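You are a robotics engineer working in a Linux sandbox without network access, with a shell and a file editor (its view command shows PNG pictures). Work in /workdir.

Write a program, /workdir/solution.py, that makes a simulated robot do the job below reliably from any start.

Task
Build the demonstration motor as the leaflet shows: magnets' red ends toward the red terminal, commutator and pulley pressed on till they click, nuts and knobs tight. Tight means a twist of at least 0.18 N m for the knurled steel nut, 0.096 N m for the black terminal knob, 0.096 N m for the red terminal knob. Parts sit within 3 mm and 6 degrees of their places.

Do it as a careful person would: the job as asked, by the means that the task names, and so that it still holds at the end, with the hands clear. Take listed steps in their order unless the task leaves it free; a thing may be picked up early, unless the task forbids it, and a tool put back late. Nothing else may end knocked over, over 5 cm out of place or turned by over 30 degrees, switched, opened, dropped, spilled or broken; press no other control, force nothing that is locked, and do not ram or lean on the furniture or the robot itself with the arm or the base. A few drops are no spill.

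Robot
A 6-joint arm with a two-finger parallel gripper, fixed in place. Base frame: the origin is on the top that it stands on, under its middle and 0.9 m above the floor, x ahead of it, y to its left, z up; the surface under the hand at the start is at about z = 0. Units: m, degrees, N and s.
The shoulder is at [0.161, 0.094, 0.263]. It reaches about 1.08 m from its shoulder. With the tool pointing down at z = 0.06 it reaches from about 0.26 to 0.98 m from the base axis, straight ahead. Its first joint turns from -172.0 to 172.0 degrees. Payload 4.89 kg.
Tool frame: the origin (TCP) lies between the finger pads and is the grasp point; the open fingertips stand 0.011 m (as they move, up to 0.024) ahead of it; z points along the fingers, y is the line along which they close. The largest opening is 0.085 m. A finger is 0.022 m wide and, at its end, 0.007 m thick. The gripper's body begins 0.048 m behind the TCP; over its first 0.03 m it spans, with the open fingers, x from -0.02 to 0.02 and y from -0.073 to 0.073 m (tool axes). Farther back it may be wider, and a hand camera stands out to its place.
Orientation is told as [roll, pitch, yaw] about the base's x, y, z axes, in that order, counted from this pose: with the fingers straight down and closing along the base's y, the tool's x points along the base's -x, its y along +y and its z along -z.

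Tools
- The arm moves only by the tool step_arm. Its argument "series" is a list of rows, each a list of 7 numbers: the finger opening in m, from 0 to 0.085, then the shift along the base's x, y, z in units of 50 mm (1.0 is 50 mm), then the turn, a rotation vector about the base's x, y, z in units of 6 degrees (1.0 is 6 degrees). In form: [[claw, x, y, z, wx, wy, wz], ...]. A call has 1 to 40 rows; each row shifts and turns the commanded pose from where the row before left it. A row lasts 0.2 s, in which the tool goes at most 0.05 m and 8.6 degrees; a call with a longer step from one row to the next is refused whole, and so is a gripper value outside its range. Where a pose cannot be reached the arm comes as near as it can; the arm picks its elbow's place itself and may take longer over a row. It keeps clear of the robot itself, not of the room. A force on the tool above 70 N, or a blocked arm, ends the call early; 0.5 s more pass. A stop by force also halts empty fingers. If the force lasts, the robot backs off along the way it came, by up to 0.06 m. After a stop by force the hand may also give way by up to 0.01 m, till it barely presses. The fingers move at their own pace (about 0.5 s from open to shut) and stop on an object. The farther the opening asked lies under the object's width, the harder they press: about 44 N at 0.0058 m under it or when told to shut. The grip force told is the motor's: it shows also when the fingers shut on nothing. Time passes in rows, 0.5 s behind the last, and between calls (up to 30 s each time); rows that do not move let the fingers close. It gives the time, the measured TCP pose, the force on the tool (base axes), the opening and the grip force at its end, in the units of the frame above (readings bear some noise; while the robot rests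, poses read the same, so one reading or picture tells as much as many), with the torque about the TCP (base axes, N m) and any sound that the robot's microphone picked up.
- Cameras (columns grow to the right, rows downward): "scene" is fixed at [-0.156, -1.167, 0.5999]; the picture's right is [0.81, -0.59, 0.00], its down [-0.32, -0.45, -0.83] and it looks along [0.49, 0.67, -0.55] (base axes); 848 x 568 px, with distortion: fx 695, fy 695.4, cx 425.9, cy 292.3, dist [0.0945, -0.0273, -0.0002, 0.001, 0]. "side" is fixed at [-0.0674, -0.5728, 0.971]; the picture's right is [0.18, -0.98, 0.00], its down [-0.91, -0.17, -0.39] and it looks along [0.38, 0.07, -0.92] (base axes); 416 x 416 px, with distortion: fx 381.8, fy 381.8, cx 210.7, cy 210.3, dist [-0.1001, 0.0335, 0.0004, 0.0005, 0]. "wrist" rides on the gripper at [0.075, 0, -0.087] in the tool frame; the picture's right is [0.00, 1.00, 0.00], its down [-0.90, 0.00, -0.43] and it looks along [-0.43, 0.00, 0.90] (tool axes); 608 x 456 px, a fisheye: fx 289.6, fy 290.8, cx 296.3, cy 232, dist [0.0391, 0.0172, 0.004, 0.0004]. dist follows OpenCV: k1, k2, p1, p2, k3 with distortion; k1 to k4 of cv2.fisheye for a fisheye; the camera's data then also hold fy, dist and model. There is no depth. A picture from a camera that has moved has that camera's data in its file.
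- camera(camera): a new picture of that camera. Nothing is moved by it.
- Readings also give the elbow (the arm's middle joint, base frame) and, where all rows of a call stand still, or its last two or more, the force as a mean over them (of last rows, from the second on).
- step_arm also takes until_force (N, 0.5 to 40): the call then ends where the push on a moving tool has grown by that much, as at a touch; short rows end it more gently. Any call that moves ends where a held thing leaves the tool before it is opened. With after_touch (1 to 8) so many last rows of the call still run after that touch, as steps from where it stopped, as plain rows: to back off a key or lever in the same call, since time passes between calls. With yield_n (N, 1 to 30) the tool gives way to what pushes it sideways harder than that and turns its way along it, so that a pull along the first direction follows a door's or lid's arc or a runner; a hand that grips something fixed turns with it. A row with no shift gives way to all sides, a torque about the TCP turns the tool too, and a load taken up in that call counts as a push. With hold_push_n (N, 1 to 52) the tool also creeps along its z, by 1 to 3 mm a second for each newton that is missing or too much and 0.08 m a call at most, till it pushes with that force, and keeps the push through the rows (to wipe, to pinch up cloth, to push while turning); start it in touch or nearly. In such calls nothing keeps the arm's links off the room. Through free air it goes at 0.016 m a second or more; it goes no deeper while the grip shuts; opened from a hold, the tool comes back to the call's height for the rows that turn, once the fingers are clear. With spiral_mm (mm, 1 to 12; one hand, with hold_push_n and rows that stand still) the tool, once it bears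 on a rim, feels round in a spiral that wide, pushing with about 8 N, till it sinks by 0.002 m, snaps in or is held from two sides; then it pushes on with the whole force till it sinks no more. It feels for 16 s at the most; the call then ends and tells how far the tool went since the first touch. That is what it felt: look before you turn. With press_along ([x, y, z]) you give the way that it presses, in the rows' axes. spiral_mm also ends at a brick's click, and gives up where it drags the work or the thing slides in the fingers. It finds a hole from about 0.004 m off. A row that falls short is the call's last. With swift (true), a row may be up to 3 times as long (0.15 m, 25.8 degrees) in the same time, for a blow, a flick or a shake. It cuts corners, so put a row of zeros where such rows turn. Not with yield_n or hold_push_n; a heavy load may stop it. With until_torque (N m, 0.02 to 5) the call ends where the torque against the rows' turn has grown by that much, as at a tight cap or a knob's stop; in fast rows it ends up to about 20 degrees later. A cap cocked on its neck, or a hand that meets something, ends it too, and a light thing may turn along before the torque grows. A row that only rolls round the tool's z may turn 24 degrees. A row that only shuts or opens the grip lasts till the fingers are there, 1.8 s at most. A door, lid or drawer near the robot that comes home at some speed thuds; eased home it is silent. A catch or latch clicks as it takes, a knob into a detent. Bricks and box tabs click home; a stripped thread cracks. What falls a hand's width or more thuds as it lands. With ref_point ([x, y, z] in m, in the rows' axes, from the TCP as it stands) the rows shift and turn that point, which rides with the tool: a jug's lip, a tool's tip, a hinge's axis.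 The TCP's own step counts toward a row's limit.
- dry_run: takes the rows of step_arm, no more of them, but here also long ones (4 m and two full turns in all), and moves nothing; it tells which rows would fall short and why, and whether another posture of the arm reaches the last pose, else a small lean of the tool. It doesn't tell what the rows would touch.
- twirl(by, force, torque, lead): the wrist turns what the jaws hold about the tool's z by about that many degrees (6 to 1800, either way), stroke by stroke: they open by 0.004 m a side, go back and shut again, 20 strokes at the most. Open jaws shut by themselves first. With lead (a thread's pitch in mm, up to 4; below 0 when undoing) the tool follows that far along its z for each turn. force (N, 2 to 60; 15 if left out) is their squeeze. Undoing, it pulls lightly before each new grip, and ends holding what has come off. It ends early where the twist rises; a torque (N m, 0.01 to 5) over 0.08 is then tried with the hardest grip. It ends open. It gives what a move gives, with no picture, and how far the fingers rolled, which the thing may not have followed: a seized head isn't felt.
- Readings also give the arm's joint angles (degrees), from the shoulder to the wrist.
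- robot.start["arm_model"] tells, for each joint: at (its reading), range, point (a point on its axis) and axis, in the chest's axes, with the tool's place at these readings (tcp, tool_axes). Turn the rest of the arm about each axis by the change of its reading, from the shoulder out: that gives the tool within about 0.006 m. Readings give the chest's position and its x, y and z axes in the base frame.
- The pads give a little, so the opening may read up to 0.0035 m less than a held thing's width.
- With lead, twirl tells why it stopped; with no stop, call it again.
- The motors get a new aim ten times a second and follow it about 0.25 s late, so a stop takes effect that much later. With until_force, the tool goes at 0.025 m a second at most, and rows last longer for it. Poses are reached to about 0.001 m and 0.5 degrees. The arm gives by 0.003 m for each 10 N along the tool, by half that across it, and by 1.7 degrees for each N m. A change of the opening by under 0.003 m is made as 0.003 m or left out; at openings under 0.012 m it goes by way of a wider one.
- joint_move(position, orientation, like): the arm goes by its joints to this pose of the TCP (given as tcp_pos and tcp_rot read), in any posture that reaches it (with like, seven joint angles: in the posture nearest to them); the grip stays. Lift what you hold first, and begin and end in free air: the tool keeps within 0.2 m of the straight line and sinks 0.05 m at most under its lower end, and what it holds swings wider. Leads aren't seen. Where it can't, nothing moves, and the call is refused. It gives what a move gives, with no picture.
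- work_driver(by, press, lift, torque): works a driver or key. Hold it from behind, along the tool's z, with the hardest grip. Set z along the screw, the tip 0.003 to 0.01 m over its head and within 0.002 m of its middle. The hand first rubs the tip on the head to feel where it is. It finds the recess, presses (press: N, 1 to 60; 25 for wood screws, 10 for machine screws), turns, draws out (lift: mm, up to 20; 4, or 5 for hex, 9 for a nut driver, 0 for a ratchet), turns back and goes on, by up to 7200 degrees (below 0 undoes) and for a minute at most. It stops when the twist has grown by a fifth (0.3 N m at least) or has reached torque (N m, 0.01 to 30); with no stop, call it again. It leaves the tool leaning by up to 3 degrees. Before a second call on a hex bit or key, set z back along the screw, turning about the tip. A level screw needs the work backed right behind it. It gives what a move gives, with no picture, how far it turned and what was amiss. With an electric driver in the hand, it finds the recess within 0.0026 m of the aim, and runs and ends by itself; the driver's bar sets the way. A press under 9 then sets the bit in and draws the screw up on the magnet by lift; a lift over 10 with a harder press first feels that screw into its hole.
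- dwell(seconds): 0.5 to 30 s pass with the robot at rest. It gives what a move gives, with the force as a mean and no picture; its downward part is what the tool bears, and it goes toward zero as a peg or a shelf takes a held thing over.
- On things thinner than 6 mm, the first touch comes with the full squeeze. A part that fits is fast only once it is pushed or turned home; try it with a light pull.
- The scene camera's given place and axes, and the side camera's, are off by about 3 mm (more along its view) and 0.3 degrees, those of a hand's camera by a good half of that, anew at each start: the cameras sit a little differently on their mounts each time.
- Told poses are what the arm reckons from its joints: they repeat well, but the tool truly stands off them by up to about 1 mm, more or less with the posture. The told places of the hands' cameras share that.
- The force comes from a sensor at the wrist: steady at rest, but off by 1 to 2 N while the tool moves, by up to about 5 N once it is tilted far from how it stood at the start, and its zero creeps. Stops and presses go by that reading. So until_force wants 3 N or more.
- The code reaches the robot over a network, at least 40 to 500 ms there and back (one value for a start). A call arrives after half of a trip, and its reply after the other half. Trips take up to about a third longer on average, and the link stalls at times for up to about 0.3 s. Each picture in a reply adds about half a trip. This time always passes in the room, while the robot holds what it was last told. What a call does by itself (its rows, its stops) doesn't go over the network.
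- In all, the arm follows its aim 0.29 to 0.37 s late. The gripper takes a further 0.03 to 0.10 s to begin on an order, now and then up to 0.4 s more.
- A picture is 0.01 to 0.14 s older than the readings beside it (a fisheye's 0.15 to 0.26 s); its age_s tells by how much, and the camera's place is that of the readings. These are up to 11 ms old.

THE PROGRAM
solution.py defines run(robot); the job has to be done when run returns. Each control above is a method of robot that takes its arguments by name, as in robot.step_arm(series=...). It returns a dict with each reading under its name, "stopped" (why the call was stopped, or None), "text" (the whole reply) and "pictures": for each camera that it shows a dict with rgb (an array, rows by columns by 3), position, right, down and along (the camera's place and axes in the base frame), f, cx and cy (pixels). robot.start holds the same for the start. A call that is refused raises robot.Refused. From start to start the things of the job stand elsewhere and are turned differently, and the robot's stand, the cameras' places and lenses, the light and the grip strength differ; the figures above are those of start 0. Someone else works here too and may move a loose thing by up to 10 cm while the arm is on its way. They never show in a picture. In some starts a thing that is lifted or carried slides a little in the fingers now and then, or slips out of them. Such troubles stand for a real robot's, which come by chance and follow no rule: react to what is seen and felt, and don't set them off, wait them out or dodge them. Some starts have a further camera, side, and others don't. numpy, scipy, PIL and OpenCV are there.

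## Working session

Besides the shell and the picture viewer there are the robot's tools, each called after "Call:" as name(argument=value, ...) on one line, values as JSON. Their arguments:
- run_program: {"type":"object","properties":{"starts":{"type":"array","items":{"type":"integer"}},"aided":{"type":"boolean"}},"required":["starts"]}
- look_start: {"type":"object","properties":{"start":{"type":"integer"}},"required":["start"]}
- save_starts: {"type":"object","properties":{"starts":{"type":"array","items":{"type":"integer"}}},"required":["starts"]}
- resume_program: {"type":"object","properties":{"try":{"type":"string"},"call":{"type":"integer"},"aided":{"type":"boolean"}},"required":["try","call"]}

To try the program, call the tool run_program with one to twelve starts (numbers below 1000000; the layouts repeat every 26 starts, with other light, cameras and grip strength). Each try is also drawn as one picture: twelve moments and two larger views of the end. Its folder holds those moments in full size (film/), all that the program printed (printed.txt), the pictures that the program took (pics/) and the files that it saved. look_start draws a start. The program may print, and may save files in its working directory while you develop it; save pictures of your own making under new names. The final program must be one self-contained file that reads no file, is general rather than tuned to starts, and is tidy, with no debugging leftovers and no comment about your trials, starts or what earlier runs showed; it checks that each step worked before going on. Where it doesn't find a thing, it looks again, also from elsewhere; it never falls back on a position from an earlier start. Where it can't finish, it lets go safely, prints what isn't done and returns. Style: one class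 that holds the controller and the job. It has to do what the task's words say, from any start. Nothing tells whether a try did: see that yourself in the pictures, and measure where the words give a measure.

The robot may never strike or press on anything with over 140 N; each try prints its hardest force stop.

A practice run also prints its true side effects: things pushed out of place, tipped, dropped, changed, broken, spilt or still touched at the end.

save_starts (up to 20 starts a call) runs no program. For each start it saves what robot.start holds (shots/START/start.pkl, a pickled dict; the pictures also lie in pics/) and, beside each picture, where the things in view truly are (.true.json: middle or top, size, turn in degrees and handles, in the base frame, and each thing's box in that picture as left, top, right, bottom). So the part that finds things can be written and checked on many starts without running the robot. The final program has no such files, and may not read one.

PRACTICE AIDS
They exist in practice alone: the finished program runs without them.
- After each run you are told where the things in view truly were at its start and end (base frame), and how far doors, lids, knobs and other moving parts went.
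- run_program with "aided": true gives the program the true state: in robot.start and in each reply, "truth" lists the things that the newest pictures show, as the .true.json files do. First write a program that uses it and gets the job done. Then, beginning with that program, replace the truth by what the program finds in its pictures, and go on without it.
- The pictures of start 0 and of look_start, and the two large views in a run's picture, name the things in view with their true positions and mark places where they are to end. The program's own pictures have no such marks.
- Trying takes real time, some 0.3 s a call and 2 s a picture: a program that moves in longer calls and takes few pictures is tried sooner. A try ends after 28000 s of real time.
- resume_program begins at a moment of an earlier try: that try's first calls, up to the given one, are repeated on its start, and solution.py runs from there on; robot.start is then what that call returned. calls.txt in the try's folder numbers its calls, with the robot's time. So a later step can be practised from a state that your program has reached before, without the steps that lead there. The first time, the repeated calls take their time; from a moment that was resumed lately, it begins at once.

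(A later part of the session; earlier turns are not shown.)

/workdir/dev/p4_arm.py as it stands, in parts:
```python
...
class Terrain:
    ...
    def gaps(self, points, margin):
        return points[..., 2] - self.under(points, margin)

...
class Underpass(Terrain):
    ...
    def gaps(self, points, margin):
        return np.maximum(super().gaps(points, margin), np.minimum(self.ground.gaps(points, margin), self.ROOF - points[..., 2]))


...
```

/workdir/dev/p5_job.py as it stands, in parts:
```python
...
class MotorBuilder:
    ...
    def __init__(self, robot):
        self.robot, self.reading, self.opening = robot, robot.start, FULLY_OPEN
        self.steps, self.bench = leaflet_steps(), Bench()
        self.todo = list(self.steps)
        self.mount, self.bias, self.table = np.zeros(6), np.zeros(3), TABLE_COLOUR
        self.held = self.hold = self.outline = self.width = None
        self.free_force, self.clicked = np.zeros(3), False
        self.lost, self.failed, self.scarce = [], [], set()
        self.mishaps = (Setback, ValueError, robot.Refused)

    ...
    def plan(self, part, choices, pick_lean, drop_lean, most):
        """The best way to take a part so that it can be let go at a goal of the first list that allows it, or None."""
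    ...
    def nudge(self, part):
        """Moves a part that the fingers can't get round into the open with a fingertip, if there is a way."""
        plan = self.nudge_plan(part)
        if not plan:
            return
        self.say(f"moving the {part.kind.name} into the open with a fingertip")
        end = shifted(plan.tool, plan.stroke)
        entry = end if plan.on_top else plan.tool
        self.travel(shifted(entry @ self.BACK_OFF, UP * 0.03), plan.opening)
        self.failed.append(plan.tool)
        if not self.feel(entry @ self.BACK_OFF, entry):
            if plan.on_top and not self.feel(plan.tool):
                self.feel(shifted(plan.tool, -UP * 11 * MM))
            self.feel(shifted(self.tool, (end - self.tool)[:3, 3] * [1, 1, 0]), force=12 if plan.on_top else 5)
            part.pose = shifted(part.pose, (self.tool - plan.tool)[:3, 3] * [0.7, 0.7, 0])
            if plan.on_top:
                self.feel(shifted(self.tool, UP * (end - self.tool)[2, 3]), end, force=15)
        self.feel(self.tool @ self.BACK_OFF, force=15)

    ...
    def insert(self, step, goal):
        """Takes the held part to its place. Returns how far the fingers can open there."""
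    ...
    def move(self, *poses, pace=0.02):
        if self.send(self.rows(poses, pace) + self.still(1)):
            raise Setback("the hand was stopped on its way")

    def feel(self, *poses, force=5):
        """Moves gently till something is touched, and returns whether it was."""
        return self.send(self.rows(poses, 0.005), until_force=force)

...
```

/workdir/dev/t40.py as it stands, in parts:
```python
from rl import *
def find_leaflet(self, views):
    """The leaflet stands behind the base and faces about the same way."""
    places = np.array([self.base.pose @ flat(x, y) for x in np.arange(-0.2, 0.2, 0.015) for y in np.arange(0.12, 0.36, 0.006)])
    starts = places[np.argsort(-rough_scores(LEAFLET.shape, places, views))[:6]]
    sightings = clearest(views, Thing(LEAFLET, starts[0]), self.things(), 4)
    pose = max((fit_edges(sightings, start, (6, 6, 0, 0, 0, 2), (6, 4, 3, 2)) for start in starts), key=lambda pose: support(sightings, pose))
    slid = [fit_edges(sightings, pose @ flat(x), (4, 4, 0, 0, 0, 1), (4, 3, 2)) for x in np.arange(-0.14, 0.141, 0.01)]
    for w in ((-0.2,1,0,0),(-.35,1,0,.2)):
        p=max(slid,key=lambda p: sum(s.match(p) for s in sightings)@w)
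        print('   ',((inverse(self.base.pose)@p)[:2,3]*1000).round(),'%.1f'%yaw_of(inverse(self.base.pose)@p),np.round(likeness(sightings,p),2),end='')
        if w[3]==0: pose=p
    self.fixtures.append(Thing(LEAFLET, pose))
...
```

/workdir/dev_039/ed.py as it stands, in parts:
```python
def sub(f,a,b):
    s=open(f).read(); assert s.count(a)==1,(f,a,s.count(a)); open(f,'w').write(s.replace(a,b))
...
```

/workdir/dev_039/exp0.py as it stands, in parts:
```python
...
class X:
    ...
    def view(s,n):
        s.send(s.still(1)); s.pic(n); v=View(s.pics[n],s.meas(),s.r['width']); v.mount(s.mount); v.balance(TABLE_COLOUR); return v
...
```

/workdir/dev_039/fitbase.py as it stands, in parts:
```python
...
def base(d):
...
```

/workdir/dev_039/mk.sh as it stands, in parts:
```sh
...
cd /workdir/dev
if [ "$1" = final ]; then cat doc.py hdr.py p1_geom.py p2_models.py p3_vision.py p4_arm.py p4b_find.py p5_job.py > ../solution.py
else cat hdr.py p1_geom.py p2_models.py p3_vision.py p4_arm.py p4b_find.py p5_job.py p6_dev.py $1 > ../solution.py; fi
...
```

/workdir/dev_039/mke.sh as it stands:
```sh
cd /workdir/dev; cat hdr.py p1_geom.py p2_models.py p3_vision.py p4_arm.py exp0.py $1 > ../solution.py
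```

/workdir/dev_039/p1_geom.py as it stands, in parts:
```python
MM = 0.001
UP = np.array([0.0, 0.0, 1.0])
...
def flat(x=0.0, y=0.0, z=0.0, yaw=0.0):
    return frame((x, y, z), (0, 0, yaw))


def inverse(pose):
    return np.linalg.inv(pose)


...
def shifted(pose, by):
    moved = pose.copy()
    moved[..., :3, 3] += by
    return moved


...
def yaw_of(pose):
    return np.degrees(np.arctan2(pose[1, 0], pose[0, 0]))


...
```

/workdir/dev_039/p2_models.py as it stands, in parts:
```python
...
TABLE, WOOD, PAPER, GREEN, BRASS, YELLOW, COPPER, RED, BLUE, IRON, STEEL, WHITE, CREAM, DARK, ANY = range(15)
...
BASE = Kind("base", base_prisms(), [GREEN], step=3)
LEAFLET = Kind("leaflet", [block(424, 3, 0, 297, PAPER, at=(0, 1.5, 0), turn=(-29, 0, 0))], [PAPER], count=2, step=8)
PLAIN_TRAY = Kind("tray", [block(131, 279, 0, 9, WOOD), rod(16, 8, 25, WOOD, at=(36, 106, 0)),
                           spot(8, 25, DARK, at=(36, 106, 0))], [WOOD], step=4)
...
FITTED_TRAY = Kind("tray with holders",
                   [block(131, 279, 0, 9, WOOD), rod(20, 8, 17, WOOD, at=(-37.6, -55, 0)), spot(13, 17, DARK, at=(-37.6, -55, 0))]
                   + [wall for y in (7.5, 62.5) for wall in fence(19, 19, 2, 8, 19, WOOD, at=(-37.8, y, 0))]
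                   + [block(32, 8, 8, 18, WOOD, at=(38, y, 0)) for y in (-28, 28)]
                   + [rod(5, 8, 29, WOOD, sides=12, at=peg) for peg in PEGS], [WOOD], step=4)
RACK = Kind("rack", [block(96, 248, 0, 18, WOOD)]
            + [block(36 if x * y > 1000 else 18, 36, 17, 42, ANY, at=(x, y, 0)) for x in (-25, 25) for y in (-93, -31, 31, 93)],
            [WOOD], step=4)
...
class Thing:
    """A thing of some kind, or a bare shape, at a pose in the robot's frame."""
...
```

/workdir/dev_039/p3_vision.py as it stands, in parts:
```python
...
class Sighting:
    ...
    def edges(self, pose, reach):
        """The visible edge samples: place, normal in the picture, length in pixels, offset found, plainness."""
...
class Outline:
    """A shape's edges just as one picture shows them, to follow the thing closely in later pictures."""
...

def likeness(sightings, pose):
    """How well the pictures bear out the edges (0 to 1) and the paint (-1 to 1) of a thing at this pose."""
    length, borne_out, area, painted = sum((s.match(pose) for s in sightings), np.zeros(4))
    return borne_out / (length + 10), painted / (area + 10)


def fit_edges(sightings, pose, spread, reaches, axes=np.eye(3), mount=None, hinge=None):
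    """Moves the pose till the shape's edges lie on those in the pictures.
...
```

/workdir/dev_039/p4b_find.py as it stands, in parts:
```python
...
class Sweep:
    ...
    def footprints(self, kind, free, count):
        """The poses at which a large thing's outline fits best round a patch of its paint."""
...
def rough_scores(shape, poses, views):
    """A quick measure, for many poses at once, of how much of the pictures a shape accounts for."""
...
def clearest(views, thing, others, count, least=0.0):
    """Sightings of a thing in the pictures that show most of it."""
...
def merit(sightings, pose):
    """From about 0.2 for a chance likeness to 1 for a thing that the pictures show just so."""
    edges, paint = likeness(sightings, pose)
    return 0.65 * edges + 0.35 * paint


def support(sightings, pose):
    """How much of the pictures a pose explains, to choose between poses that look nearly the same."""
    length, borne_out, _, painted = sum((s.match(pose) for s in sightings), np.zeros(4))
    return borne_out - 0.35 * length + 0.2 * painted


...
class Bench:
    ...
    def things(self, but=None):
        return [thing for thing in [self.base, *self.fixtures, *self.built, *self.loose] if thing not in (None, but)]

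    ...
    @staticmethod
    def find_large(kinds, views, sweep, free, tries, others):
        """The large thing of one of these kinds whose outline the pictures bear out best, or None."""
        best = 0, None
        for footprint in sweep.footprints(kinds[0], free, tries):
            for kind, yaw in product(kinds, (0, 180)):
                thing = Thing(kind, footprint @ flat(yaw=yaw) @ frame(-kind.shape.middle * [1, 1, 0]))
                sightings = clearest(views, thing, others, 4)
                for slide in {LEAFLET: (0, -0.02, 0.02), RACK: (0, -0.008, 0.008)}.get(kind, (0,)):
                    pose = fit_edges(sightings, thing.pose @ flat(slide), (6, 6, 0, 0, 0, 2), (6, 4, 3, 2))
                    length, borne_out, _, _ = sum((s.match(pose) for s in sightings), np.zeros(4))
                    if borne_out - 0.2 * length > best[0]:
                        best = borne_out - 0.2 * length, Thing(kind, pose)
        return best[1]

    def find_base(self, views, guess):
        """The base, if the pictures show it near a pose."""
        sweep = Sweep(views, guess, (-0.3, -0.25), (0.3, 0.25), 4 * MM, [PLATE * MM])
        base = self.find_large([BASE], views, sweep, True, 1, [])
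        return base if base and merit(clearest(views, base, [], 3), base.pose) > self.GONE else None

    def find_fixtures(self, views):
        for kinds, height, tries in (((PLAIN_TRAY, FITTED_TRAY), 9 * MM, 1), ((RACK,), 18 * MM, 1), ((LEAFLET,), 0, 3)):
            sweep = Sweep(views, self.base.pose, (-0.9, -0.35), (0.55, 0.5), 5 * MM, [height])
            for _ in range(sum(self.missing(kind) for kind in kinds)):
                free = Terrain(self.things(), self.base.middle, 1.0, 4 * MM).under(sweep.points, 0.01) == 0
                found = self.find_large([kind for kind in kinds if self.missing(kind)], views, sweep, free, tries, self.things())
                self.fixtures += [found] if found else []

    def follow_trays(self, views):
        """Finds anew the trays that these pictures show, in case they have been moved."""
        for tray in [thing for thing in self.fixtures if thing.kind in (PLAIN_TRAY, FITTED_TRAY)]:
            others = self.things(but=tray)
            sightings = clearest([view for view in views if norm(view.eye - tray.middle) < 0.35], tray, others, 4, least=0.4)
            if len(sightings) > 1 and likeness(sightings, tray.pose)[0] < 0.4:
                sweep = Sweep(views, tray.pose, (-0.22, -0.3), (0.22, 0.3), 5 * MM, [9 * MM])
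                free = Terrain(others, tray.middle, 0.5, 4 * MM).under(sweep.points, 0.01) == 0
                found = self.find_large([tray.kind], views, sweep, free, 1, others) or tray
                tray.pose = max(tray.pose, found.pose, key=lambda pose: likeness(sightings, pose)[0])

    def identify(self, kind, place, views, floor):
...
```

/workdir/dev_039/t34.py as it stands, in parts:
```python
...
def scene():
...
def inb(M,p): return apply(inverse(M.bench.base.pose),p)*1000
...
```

View /tmp/v.png

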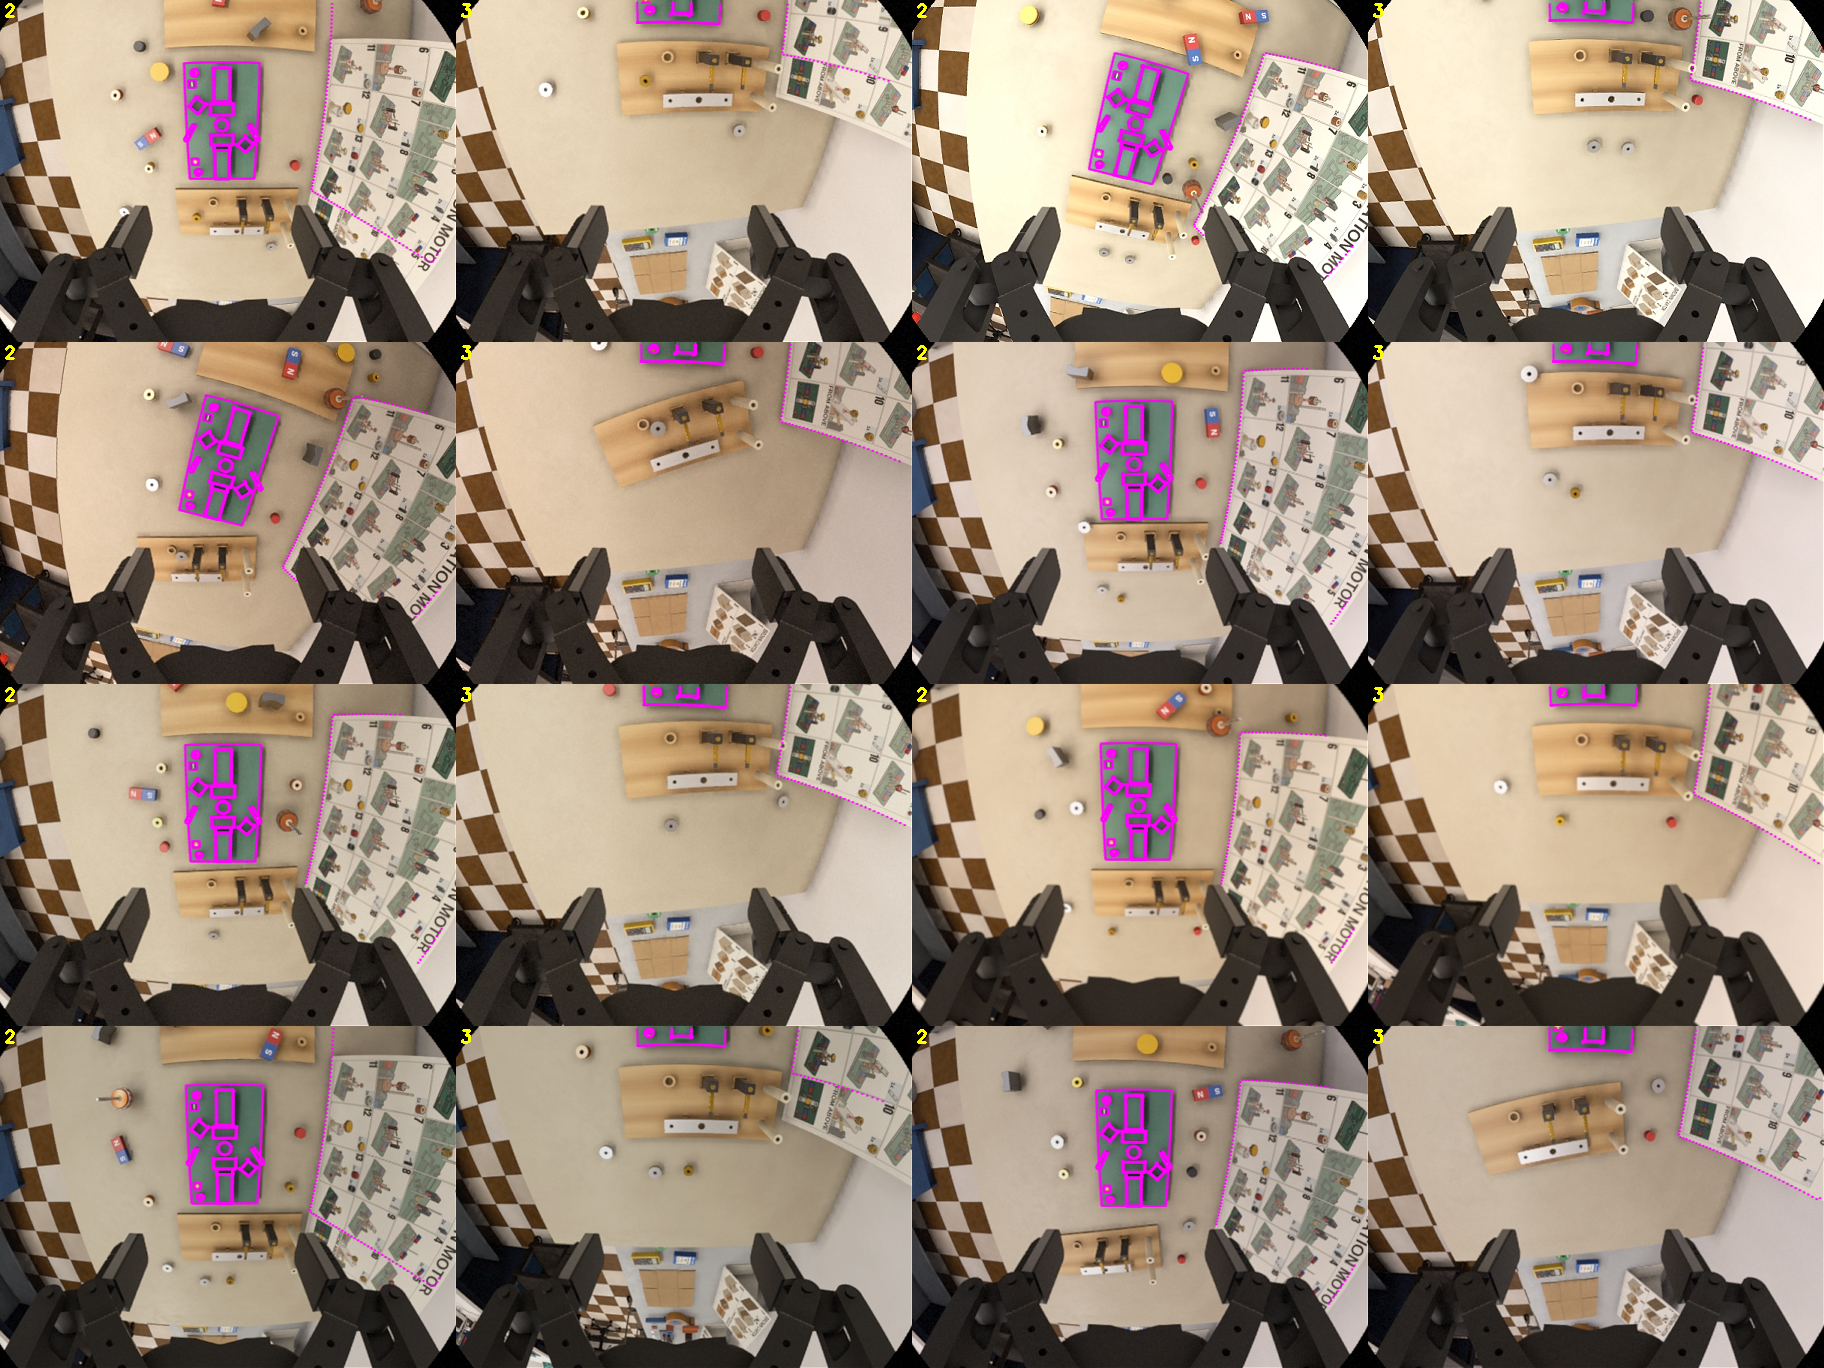

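```bash
cd /workdir/dev; cat ed.py; python3 - <<'E'
import sys
sys.path.insert(0,'.')
s=open('p4b_find.py').read()
def rep(a,b):
    global s
    assert s.count(a)==1,a
    s=s.replace(a,b)
rep("for slide in {LEAFLET: (0, -0.02, 0.02), RACK: (0, -0.008, 0.008)}.get(kind, (0,)):","for slide in (0, -0.008, 0.008) if kind is RACK else (0,):")
rep("def find_large(kinds, views, sweep, free, tries, others):","def find_large(kinds, views, sweep, free, others):")
rep("sweep.footprints(kinds[0], free, tries)","sweep.footprints(kinds[0], free, 1)")
rep("views, sweep, True, 1, [])","views, sweep, True, [])")
rep("views, sweep, free, 1, others)","views, sweep, free, others)")
rep("views, sweep, free, tries, self.things())","views, sweep, free, self.things())")
rep("for kinds, height, tries in (((PLAIN_TRAY, FITTED_TRAY), 9 * MM, 1), ((RACK,), 18 * MM, 1), ((LEAFLET,), 0, 3)):","for kinds, height in (((PLAIN_TRAY, FITTED_TRAY), 9 * MM), ((RACK,), 18 * MM)):")
rep('''                self.fixtures += [found] if found else []
''','''                self.fixtures += [found] if found else []
        self.find_leaflet(views)

    def find_leaflet(self, views):
        """The leaflet stands behind the base and faces about the same way. Its foot is found first, then its ends."""
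        places = np.array([self.base.pose @ flat(x, y) for x in np.arange(-0.2, 0.2, 0.015) for y in np.arange(0.12, 0.36, 0.006)])
        starts = places[np.argsort(-rough_scores(LEAFLET.shape, places, views))[:6]]
        sightings = clearest(views, Thing(LEAFLET, starts[0]), self.things(), 4)
        fits = [fit_edges(sightings, start, (6, 6, 0, 0, 0, 2), (6, 4, 3, 2)) for start in starts]
        rough = max(fits, key=lambda pose: support(sightings, pose))
        fits = [fit_edges(sightings, rough @ flat(x), (4, 4, 0, 0, 0, 1), (4, 3, 2)) for x in np.arange(-0.14, 0.141, 0.01)]
        self.fixtures.append(Thing(LEAFLET, max(fits, key=lambda pose: merit(sightings, pose))))
''')
open('p4b_find.py','w').write(s)
s=open('p2_models.py').read(); rep("[PAPER], count=2, step=8)","[PAPER], step=8)"); open('p2_models.py','w').write(s)
s=open('t40.py').read(); a=s.index('def find_leaflet'); b=s.index('ims=[]')
s=s[:a]+"def find_leaflet(b,V):\n    b.find_leaflet(V); p=inverse(b.base.pose)@b.fixtures[-1].pose; print('  ',(p[:2,3]*1000).round(),'%.1f'%yaw_of(p),end='')\n"+s[b:]
open('t40.py','w').write(s)
E
(O=/tmp/w.png python3 t40.py 034_start1 032_start2 032_start3 027_start5 037_start111 028_start9 033_start14 036_start41 033_start19 027_start22 026_start4 030_start10 030_start11 030_start13 030_start17 > /tmp/o2.txt &
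python3 t40.py 040_start200 026_start0 030_start16 028_start8 030_start6 033_start21 040_start207 034_start12 040_start202 036_start23 040_start206 036_start18 037_start119 033_start25 037_start104 028_start6; wait); cat /tmp/o2.txt
```

```text
def sub(f,a,b):
    s=open(f).read(); assert s.count(a)==1,(f,a,s.count(a)); open(f,'w').write(s.replace(a,b))
def cut(f,a,b,new):
    s=open(f).read(); assert s.count(a)==1,(f,a,s.count(a)); i=s.index(a); j=s.index(b,i+1) if b else len(s); open(f,'w').write(s[:i]+new+s[j:])
040_start200   [ 34. 211.] -0.1  3.7s [(113, 298, 32), (-383, 506, -180)]
026_start0   [ -1. 209.] 0.0  2.4s [(16, 370, 167), (-527, 143, 113)]
030_start16   [ -1. 209.] -0.0  2.6s [(15, 370, 168), (36, 362, 0)]
028_start8   [ 23. 209.] -0.4  3.1s [(97, 297, 32), (-635, 98, -68)]
030_start6   [ 22. 204.] -1.8  3.0s [(219, 344, -2), (21, 214, -7)]
033_start21   [ 60. 203.] 0.9  2.8s [(262, 348, 1), (83, 203, 1)]
040_start207   [ 25. 200.] -1.5  2.7s [(47, 199, -2), (115, 351, -1)]
034_start12   [ 62. 202.] -1.9  2.5s [(62, 202, -2), (98, 490, 179)]
040_start202   [ -1. 209.] 0.1  2.5s [(-1, 209, 0)]
036_start23   [ -2. 209.] 0.0  2.5s [(-2, 209, 0)]
040_start206   [-267.  340.] 1.3  1.3s [(-14, 208, 0)]
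036_start18   [ 34. 211.] -0.2  2.1s [(20, 211, 0)]
037_start119   [ 24. 203.] 0.9  3.3s [(217, 349, 1), (24, 203, 1)]
033_start25   [ 24. 199.] -1.5  2.9s [(25, 199, -2)]
037_start104   [ -1. 209.] -0.0  3.4s [(-1, 209, 0)]
028_start6   [ 22. 205.] -1.8  2.9s [(219, 345, -2), (7, 211, -5)]
034_start1   [ -1. 208.] 0.0  3.4s [(-1, 208, 0)]
032_start2   [ -1. 209.] -0.1  2.4s [(-10, 209, 0), (2, 498, -179)]
032_start3   [ 25. 199.] 0.2  2.9s [(25, 199, 0), (-13, 353, 0)]
027_start5   [ -1. 209.] 0.0  3.0s [(-1, 209, 0), (3, 499, -179)]
037_start111   [ -1. 209.] 0.1  2.4s [(-1, 209, 0)]
028_start9   [-16. 208.] 0.2  2.7s [(-16, 208, 0)]
033_start14   [ -1. 209.] 0.0  2.9s [(-14, 209, 0), (16, 356, 0)]
036_start41   [ 24. 203.] 1.0  3.1s [(15, 203, 1)]
033_start19   [ -1. 208.] 0.1  2.8s [(33, 208, 0), (48, 502, 178)]
027_start22   [  3. 208.] -0.1  2.8s [(192, 352, 0), (-9, 208, 0)]
026_start4   [ -0. 209.] 0.1  2.5s [(0, 209, 0)]
030_start10   [ -2. 209.] -0.0  3.9s [(-2, 209, 0)]
030_start11   [ -2. 208.] 0.0  2.4s [(-2, 208, 0)]
030_start13   [ -1. 209.] 0.0  4.0s [(-1, 209, 0)]
030_start17   [ -1. 209.] 0.0  2.5s [(-1, 209, 0)]
```

```bash
cd /workdir/dev; sed -n 105,231p p4_arm.py; grep -n "Outline\|outline" p*.py | grep -v "p5_bak\|p4b_old"; cat mk.sh; cat doc.py; tail -12 ../runs/040_start207/log.txt | cut -c1-200
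```

```text
class Terrain:
    """The height of the things on the bench over a square round a point."""

    MARGINS = (1.5 * MM, 4 * MM, 8 * MM, 14 * MM)

    def __init__(self, things, centre, half=0.3, cell=MM):
        self.cell, self.corner, self.size = cell, np.asarray(centre[:2]) - half, int(2 * half / cell)
        self.heights = np.zeros((self.size, self.size), np.float32)
        self.grown = {}
        for thing in things:
            for corners, hull in zip(thing.shape.corners, thing.shape.hulls):
                self.add(apply(thing.pose, corners), hull @ inverse(thing.pose))

    def add(self, corners, hull):
        cells = (corners[:, :2] - self.corner) / self.cell
        low, high = (np.clip(bound, 0, self.size).astype(int) for bound in (cells.min(0), cells.max(0) + 2))
        if (high <= low).any():
            return
        x, y = (self.corner[k] + self.cell * np.arange(low[k], high[k]) for k in (0, 1))
        top, bottom = np.full((len(x), len(y)), 1.0), np.full((len(x), len(y)), -1.0)
        for a, b, c, d in hull:
            level = -(a * x[:, None] + b * y + d - 0.4 * self.cell * np.hypot(a, b)) / (c if abs(c) > 1e-6 else 1e-6)
            top, bottom = (np.minimum(top, level), bottom) if c > -1e-6 else (top, np.maximum(bottom, level))
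        patch = self.heights[low[0]:high[0], low[1]:high[1]]
        np.maximum(patch, np.where(top >= bottom, top, 0), out=patch, casting="unsafe")

    def under(self, points, margin=0.0):
        """The greatest height within margin of each point; for a negative margin, the least."""
        reach = int(round(margin / self.cell))
        if reach not in self.grown:
            disc = cv2.getStructuringElement(cv2.MORPH_ELLIPSE, (2 * abs(reach) + 1,) * 2)
            self.grown[reach] = (cv2.dilate if reach > 0 else cv2.erode)(self.heights, disc)
        cells = np.clip((points[..., :2] - self.corner) / self.cell + 0.5, 0, self.size - 1).astype(int)
        return self.grown[reach][cells[..., 0], cells[..., 1]]

    def gaps(self, points, margin):
        return points[..., 2] - self.under(points, margin)

    def headroom(self, poses, points, margin):
        """For each pose, how far the lowest of the points that ride on it stays above the terrain."""
        return self.gaps(points @ poses[:, :3, :3].transpose(0, 2, 1) + poses[:, None, :3, 3], margin).min(1)

    def clears(self, posture):
        """Whether the arm's wrist and forearm stay off the terrain."""
        return self.gaps(posture.links, 0.06).min(-1) > 0.06

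    def room(self, tools, openings, best=3):
        """For each tool pose: 0 where the hand would touch something, up to best where it has ample room."""
        grade = np.zeros(len(tools), int)
        alive = np.arange(len(tools))
        for level in range(best):
            for which, above in enumerate((1.5 * MM, 3 * MM)):
                for opening in openings:
                    probes = hand_probes(round(opening / MM))[which]
                    alive = alive[self.headroom(tools[alive], probes, self.MARGINS[level + which]) > above]
            grade[alive] += 1
        return grade


class Underpass(Terrain):
    """A terrain that also has room under the motor's bridge, for a hand that comes in from the side."""

    ROOF = 0.095

    def __init__(self, things, centre):
        super().__init__(things, centre)
        self.ground = Terrain([thing for thing in things if apply(thing.pose, thing.shape.points)[:, 2].min() < self.ROOF], centre)

    def gaps(self, points, margin):
        return np.maximum(super().gaps(points, margin), np.minimum(self.ground.gaps(points, margin), self.ROOF - points[..., 2]))


Grasps = namedtuple("Grasps", "tool width family cost skew")
PAD_SPOTS = [(11, 0), (7, 0), (5, 0), (3, 0), (2, 5), (2, -5), (3, 9), (3, -9), (0, 0), (-1, 2), (-1, -2)]


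def contact_patch(shape, width, point, line):
    """The points between two pads that close along a line where they would touch the shape."""
    across = np.eye(3)[np.abs(line) < 0.5]
    points = point + np.mgrid[-20:21, -20:21].reshape(2, -1).T @ across * MM
    gaps = np.maximum(*(shape.distance(points + side * line * (width / 2 + MM)) for side in (1, -1)))
    return points[np.abs(gaps - gaps[len(gaps) // 2]) < (0.3 if line[2] else 0.05) * MM]


@lru_cache(maxsize=None)
def grasps_of(kind):
    """Ways to take a part, as tool poses in its own frame. All of one family come to the same hold: they differ by
    the part's roundness, or by a skew of the pads against flat faces, which the part follows as the fingers shut.
    PAD_SPOTS tells where on the pads the pinch lies: so many mm behind their tips and beside their middle."""
    rows = []
    spins = [flat(yaw=yaw) for yaw in (range(0, 360, 10) if kind.round else [0])]
    for number, (width, point, line) in enumerate(kind.pinches):
        hand, lines = hand_shape(round(width / MM) + 4), [ALONG_Y] if line is None else [line, -line]
        patch = contact_patch(kind.shape, width, point, lines[0])
        for y, pitch, (bite, aside) in product(lines, [0] if kind.round and line is not None else np.arange(0, 360, 7.5), PAD_SPOTS):
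            z = frame(turn=y * pitch)[:3, :3] @ (ALONG_X if abs(y[2]) > 0.5 else -UP)
            tool = np.eye(4)
            tool[:3] = np.c_[np.cross(y, z), y, z, point + z * (bite * MM - tip_reach(width)) + np.cross(y, z) * aside * MM]
            touched = apply(inverse(tool), patch)
            touched = touched[(np.abs(touched[:, 0]) < 9.5 * MM) & (touched[:, 2] < tip_reach(width) - 1.5 * MM)]
            if len(touched) >= 3 and hand.distance(apply(inverse(tool), kind.shape.probes)).min() > MM:
                family, cost = len(rows), 0.7 * number + (8 / bite if bite > 2 else 5 - bite / 2) + max(36 / len(touched) - 4, 0)
                rows += [(spin @ tool, width, family, cost, 0) for spin in spins]
                rows += [(turned(tool, tool[:3, 0] * skew, point), width, family, cost + 3 + 0.3 * abs(skew), skew)
                         for skew in ((-12, -6, 6, 12) if kind is BRIDGE and bite >= 3 else ())]
    return Grasps(*map(np.array, zip(*rows)))


def pushes(part, way, opening, side, on_top, dice):
    """Tool poses drawn at random, the better ones first, that have a fingertip behind a part, or just over its top,
    ready to move it one way. side: which finger does it; 0 for both, shut."""
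    count = 50000 if on_top else 4000
    tools = np.tile(np.eye(4), (count, 1, 1))
    turns = Rotation.from_euler("zxz", dice.uniform(0, (360, 75, 360), (count, 3)), degrees=True)
    tools[:, :3, :3] = turns.as_matrix() @ HAND_DOWN[:3, :3]
    faces = side * (opening / 2 + np.array([0, 7 * MM])) if side else (-7 * MM, 7 * MM)
    corners = [(x, y, tip_reach(opening)) for x in (-11 * MM, 11 * MM) for y in faces] @ tools[:, :3, :3].transpose(0, 2, 1)
    lowest = corners[..., 2].min(1)
    lowness = np.exp((lowest[:, None] - corners[..., 2]) / (2 * MM))
    tips = (corners * lowness[..., None]).sum(1) / lowness.sum(1)[:, None]
    centre, points = apply(part.pose, part.kind.weight), apply(part.pose, part.shape.probes)
    points = points[np.abs((points - centre) @ np.cross(UP, way)) < 12 * MM]
    bite, behind, aside = dice.uniform(*[(-4, 0, -4), (-3, 4, 4)] if on_top else [(3, -4, 0), (10, 12, 0)], (count, 3)).T * MM
    back = 0 if on_top else ((points - centre) @ way).min()
    tools[:, :3, 3] = centre + np.outer(back - behind, way) + np.outer(aside, np.cross(UP, way)) - tips
    tools[:, 2, 3] = points[:, 2].max() - bite - lowest
    return tools[np.argsort(lean_of(tools) / 25 - bite / (3 * MM) + (behind + np.abs(aside)) / (4 * MM))]
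p1_geom.py:81:Prism = namedtuple("Prism", "outline low high paint pose")
p1_geom.py:84:def prism(outline, low, high, paint, at=(0, 0, 0), turn=(0, 0, 0)):
p1_geom.py:85:    return Prism(np.asarray(outline, float) * MM, low * MM, high * MM, paint, frame(np.asarray(at) * MM, turn))
p1_geom.py:153:        self.corners = [apply(p.pose, [(*xy, z) for xy in p.outline for z in (p.low, p.high)]) for p in prisms]
p1_geom.py:167:        hull = ConvexHull(p.outline).equations
p1_geom.py:178:        corners = np.c_[p.outline, np.zeros(len(p.outline))]
p1_geom.py:195:        corners = np.c_[p.outline, np.zeros(len(p.outline))]
p1_geom.py:203:        low, size = p.outline.min(0), np.ptp(p.outline, axis=0)
p1_geom.py:204:        contour = (p.outline / MM).astype(np.float32)
p1_geom.py:227:        """Indices of the edge samples that show as an outline or a crease from the eye."""
p2_models.py:64:        volumes = [cv2.contourArea((p.outline / MM).astype(np.float32)) * (p.high - p.low) for p in self.shape.prisms]
p2_models.py:193:    prisms = [prism((np.array(outline) * [side, 1])[::side], -half, half, DARK, turn=[120 / 3 ** 0.5] * 3)
p2_models.py:194:              for outline, half in finger for side in (1, -1)]
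p3_vision.py:82:                outline = cv2.convexHull(self.project(apply(self.tool, piece)).astype(np.int32))
p3_vision.py:83:                cv2.fillConvexPoly(self.clear, outline, 0)
p3_vision.py:84:                cv2.polylines(self.clear, [outline], True, 0, 11)
p3_vision.py:234:class Outline:
p4b_find.py:47:        """The poses at which a large thing's outline fits best round a patch of its paint."""
p4b_find.py:197:        """The large thing of one of these kinds whose outline the pictures bear out best, or None."""
p5_job.py:78:        self.held = self.hold = self.outline = self.width = None
p5_job.py:362:        sighting = Sighting(Thing(self.outline, part.pose), view, self.bench.things(), held=True)
p5_job.py:383:            self.hold, self.outline = inverse(part.pose) @ tool, Outline(sighting, part.pose)
p5_job.py:556:        self.hold, self.outline = inverse(part.pose) @ view.tool, Outline(sighting, part.pose)
p6_dev.py:41:    sg = Sighting(Thing(M.outline, M.held.pose), a[0], M.bench.things(), held=True); R = M.tool[:3, :3].T; m = M.held.shape.middle
#!/bin/bash
cd /workdir/dev
if [ "$1" = final ]; then cat doc.py hdr.py p1_geom.py p2_models.py p3_vision.py p4_arm.py p4b_find.py p5_job.py > ../solution.py
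else cat hdr.py p1_geom.py p2_models.py p3_vision.py p4_arm.py p4b_find.py p5_job.py p6_dev.py $1 > ../solution.py; fi
python3 -m py_compile ../solution.py && python3 -m pyflakes ../solution.py 2>/dev/null; wc -l ../solution.py
"""Builds the demonstration motor in the order of its leaflet.

The kit's parts are known by their shapes and paints. The hand's camera finds the base, the furniture and the parts;
each part is then taken by a hold that also has room at its place, by way of the clear bench if it has to be stood up
or gripped anew. It is let down by touch and looked at once more. Commutator and pulley are pressed till they click;
nuts and knobs are turned till the wrist feels well over the twist that is needed. Whatever slips, or is not where
it was, is looked for again.
"""

  File "solution.py", line 690, in __init__
    points, normals, _, offset, plain = sighting.edges(pose, 2.0)
    ^^^^^^^^^^^^^^^^^^^^^^^^^^^^^^^^^
TypeError: cannot unpack non-iterable NoneType object

  #334 t704 withdraw/set_down/travel  n18 tcp [ 190.5 -231.7   49.5] part [ 179.1 -230.8   20.5] F[-0.  -0.5 -0.6] Tz0.02 w25.6 j7 -4
   pic 121 withdraw/set_down/look
   follow snug 0.11 slid [-0.1  0.2 -0.1] [ 0.1 -0.   0. ]
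  #336 t707 withdraw/set_down/feel {'until_force': 4} n7 tcp [ 192.2 -231.3   30. ] part [ 180.9 -230.4    1.1] F[ 0.1 -0.3  1. ] Tz0.01 w25.2 j7 -3 stopped in row 7: touch
  #337 t708 set_down/release/set_fingers  n2 tcp [ 192.1 -231.3   29.9] F[ 0.3 -0.2  0.2] Tz0.02 w37.2 j7 -3
  #338 t710 set_down/release/move  n3 tcp [ 196.1 -231.4   64.8] F[ 0.5 -0.1 -0.9] Tz0.00 w37.2 j7 -3
  #339 t713 withdraw/stand_clear/travel  n11 tcp [ 199.7 -231.7  267. ] F[ 0.4 -0.2  0.2] Tz0.00 w37.2 j7 1
```

```bash
cd /workdir/dev; python3 - <<'E'
from ed import *
sub('p3_vision.py','''def likeness(sightings, pose):''','''def outline_of(sighting, pose):
    """The thing's outline as the picture shows it or, where it is hidden, its bare shape."""
    found = sighting.edges(pose, 2.0)
    return Outline(sighting, pose) if found and (found[-1] > 0.3).sum() > 8 else sighting.shape


def likeness(sightings, pose):''')
sub('p5_job.py','@ tool, Outline(sighting, part.pose)','@ tool, outline_of(sighting, part.pose)')
sub('p5_job.py','@ view.tool, Outline(sighting, part.pose)','@ view.tool, outline_of(sighting, part.pose)')
sub('p5_job.py','(Setback, ValueError, robot.Refused)','(Setback, ValueError, IndexError, robot.Refused)')
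sub('p4_arm.py','''        return self.gaps(points @ poses[:, :3, :3].transpose(0, 2, 1) + poses[:, None, :3, 3], margin).min(1)
''','''        return np.concatenate([self.gaps(points @ some[:, :3, :3].transpose(0, 2, 1) + some[:, None, :3, 3], margin).min(1)
                               for some in np.array_split(poses, 1 + len(poses) // 500)])
''')
sub('p4_arm.py','count = 50000 if on_top else 4000','count = 20000 if on_top else 4000')
sub('p5_job.py','''            if plan.on_top and not self.feel(plan.tool):
                self.feel(shifted(plan.tool, -UP * 11 * MM))
''','''            if plan.on_top and (self.feel(plan.tool) or self.feel(shifted(plan.tool, -UP * 11 * MM))):
                self.move(shifted(self.tool, -UP * self.GIVE * 6))
''')
E
cat > t41.py <<'E'
from t34 import *
M,table=scene(); b=M.bench
print([(t.kind.name,inb(M,t.pose[:3,3]),round(float(yaw_of(inverse(b.base.pose)@t.pose)),1)) for t in b.fixtures])
E
python3 t41.py; cat t36.py | head -20; (/usr/bin/time -v python3 t36.py "[(NUT,(26,-35),180),(NUT,(30,-48),0)]" 2>&1 | egrep -v "^\s" ; )
```

```text
[('pedestal', array([-675.4, -232.5,    0. ]), 45.1), ('tray', array([-211.7,   34.9,    0. ]), 0.0), ('tray with holders', array([203.8,  32.3,   0. ]), 3.0), ('rack', array([-377.8,   29.9,    0. ]), 0.2), ('leaflet', array([ -1.2, 208.4,   0. ]), 0.1)]
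from t34 import *
M,table=scene(); b=M.bench
for kind,pos,flip in eval(sys.argv[1]):
  P=kind.grounded(frame(turn=(flip,0,0))); part=Thing(kind,b.base.pose@flat(pos[0]*MM,pos[1]*MM,.0202)@P); b.loose.append(part); t0=time.time(); out='%s %s %d:'%(kind.name,pos,flip)
  for n in range(3):
    q=M.staging_plan([part])
    if q: out+=' plan %.0f'%q.cost; break
    p=M.nudge_plan(part)
    if not p: out+=' NO NUDGE'; break
    sh=p.stroke-unit(p.stroke)*.006; part.pose=shifted(part.pose,sh); M.reading['time']+=10
    out+=' [%s open %.0f lean %.0f by %s]'%("top"*p.on_top,p[0]*1000,lean_of(p[1]),(b.base.pose[:3,:3].T@sh*1000).round()[:2])
  print(out,'%.0fs'%(time.time()-t0),flush=True); b.loose.remove(part)
bash: line 385: /usr/bin/time: No such file or directory
```

```bash
cd /workdir/dev; grep -n "footprints" p*.py | grep -v "bak\|old"; timeout 200 python3 tall.py 28 35 2>&1 | cut -c1-500
```

```text
p4b_find.py:46:    def footprints(self, kind, free, count):
p4b_find.py:199:        for footprint in sweep.footprints(kinds[0], free, 1):
p5_job.py:248:            for guess in Sweep(rough, np.eye(4), (-1.1, -1.1), (1.1, 1.1), 6 * MM, [0.02]).footprints(BASE, True, 2):
28 [('tray', -212.0, 35.0, 0.0), ('tray w', 221.0, 22.0, -1.3), ('rack', -378.0, 30.0, -179.9), ('leafle', 2.0, 208.0, 0.1)]
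   28s idge 0.89, gnet 0.86, gnet 0.83, otor 0.82, lder 0.71, lder 0.71, llar 0.70, llar 0.70, shoe 0.79, shoe 0.73, lley 0.74 t0,  nut 0.76,  nut 0.71, ator 0.62, knob 0.83 t0, knob 0.76, bush 0.80,  cup 0.74,   [] rej []
35 [('tray', -212.0, 35.0, -0.0), ('tray w', 239.0, 30.0, 1.0), ('rack', -379.0, 30.0, 180.0), ('leafle', -15.0, 208.0, 0.1)]
   18s idge 0.93, gnet 0.91, gnet 0.89, otor 0.85, lder 0.83, lder 0.83, llar 0.82, llar 0.81, shoe 0.92, shoe 0.83, lley 0.69 t49,  nut 0.90,  nut 0.84, ator 0.69, knob 0.90 t0, knob 0.85, bush 0.86,  cup 0.86,   [] rej []
```

```bash
cd /workdir/dev; (timeout 100 python3 t36.py "[(NUT,(26,-35),180)]" & timeout 100 python3 t36.py "[(NUT,(38,-52),0),(RED_KNOB,(-33,33),0)]"; wait); ./mk.sh final; cd ..; awk 'length>140' solution.py | wc -l; grep -n "open(\|pickle\|truth\|dev only" solution.py; cp solution.py dev_039/final_041.py; md5sum solution.py
```

```text
knurled nut (38, -52) 0: plan 6 4s
knurled nut (26, -35) 180: [top open 0 lean 38 by [ 21. -77.]] plan 8 41s
red knob (-33, 33) 0: [top open 0 lean 33 by [-34.  34.]] plan 1 52s
2251 ../solution.py
0
be3ff77e2380c6b453f5f6c0ad2db80f  solution.py
```

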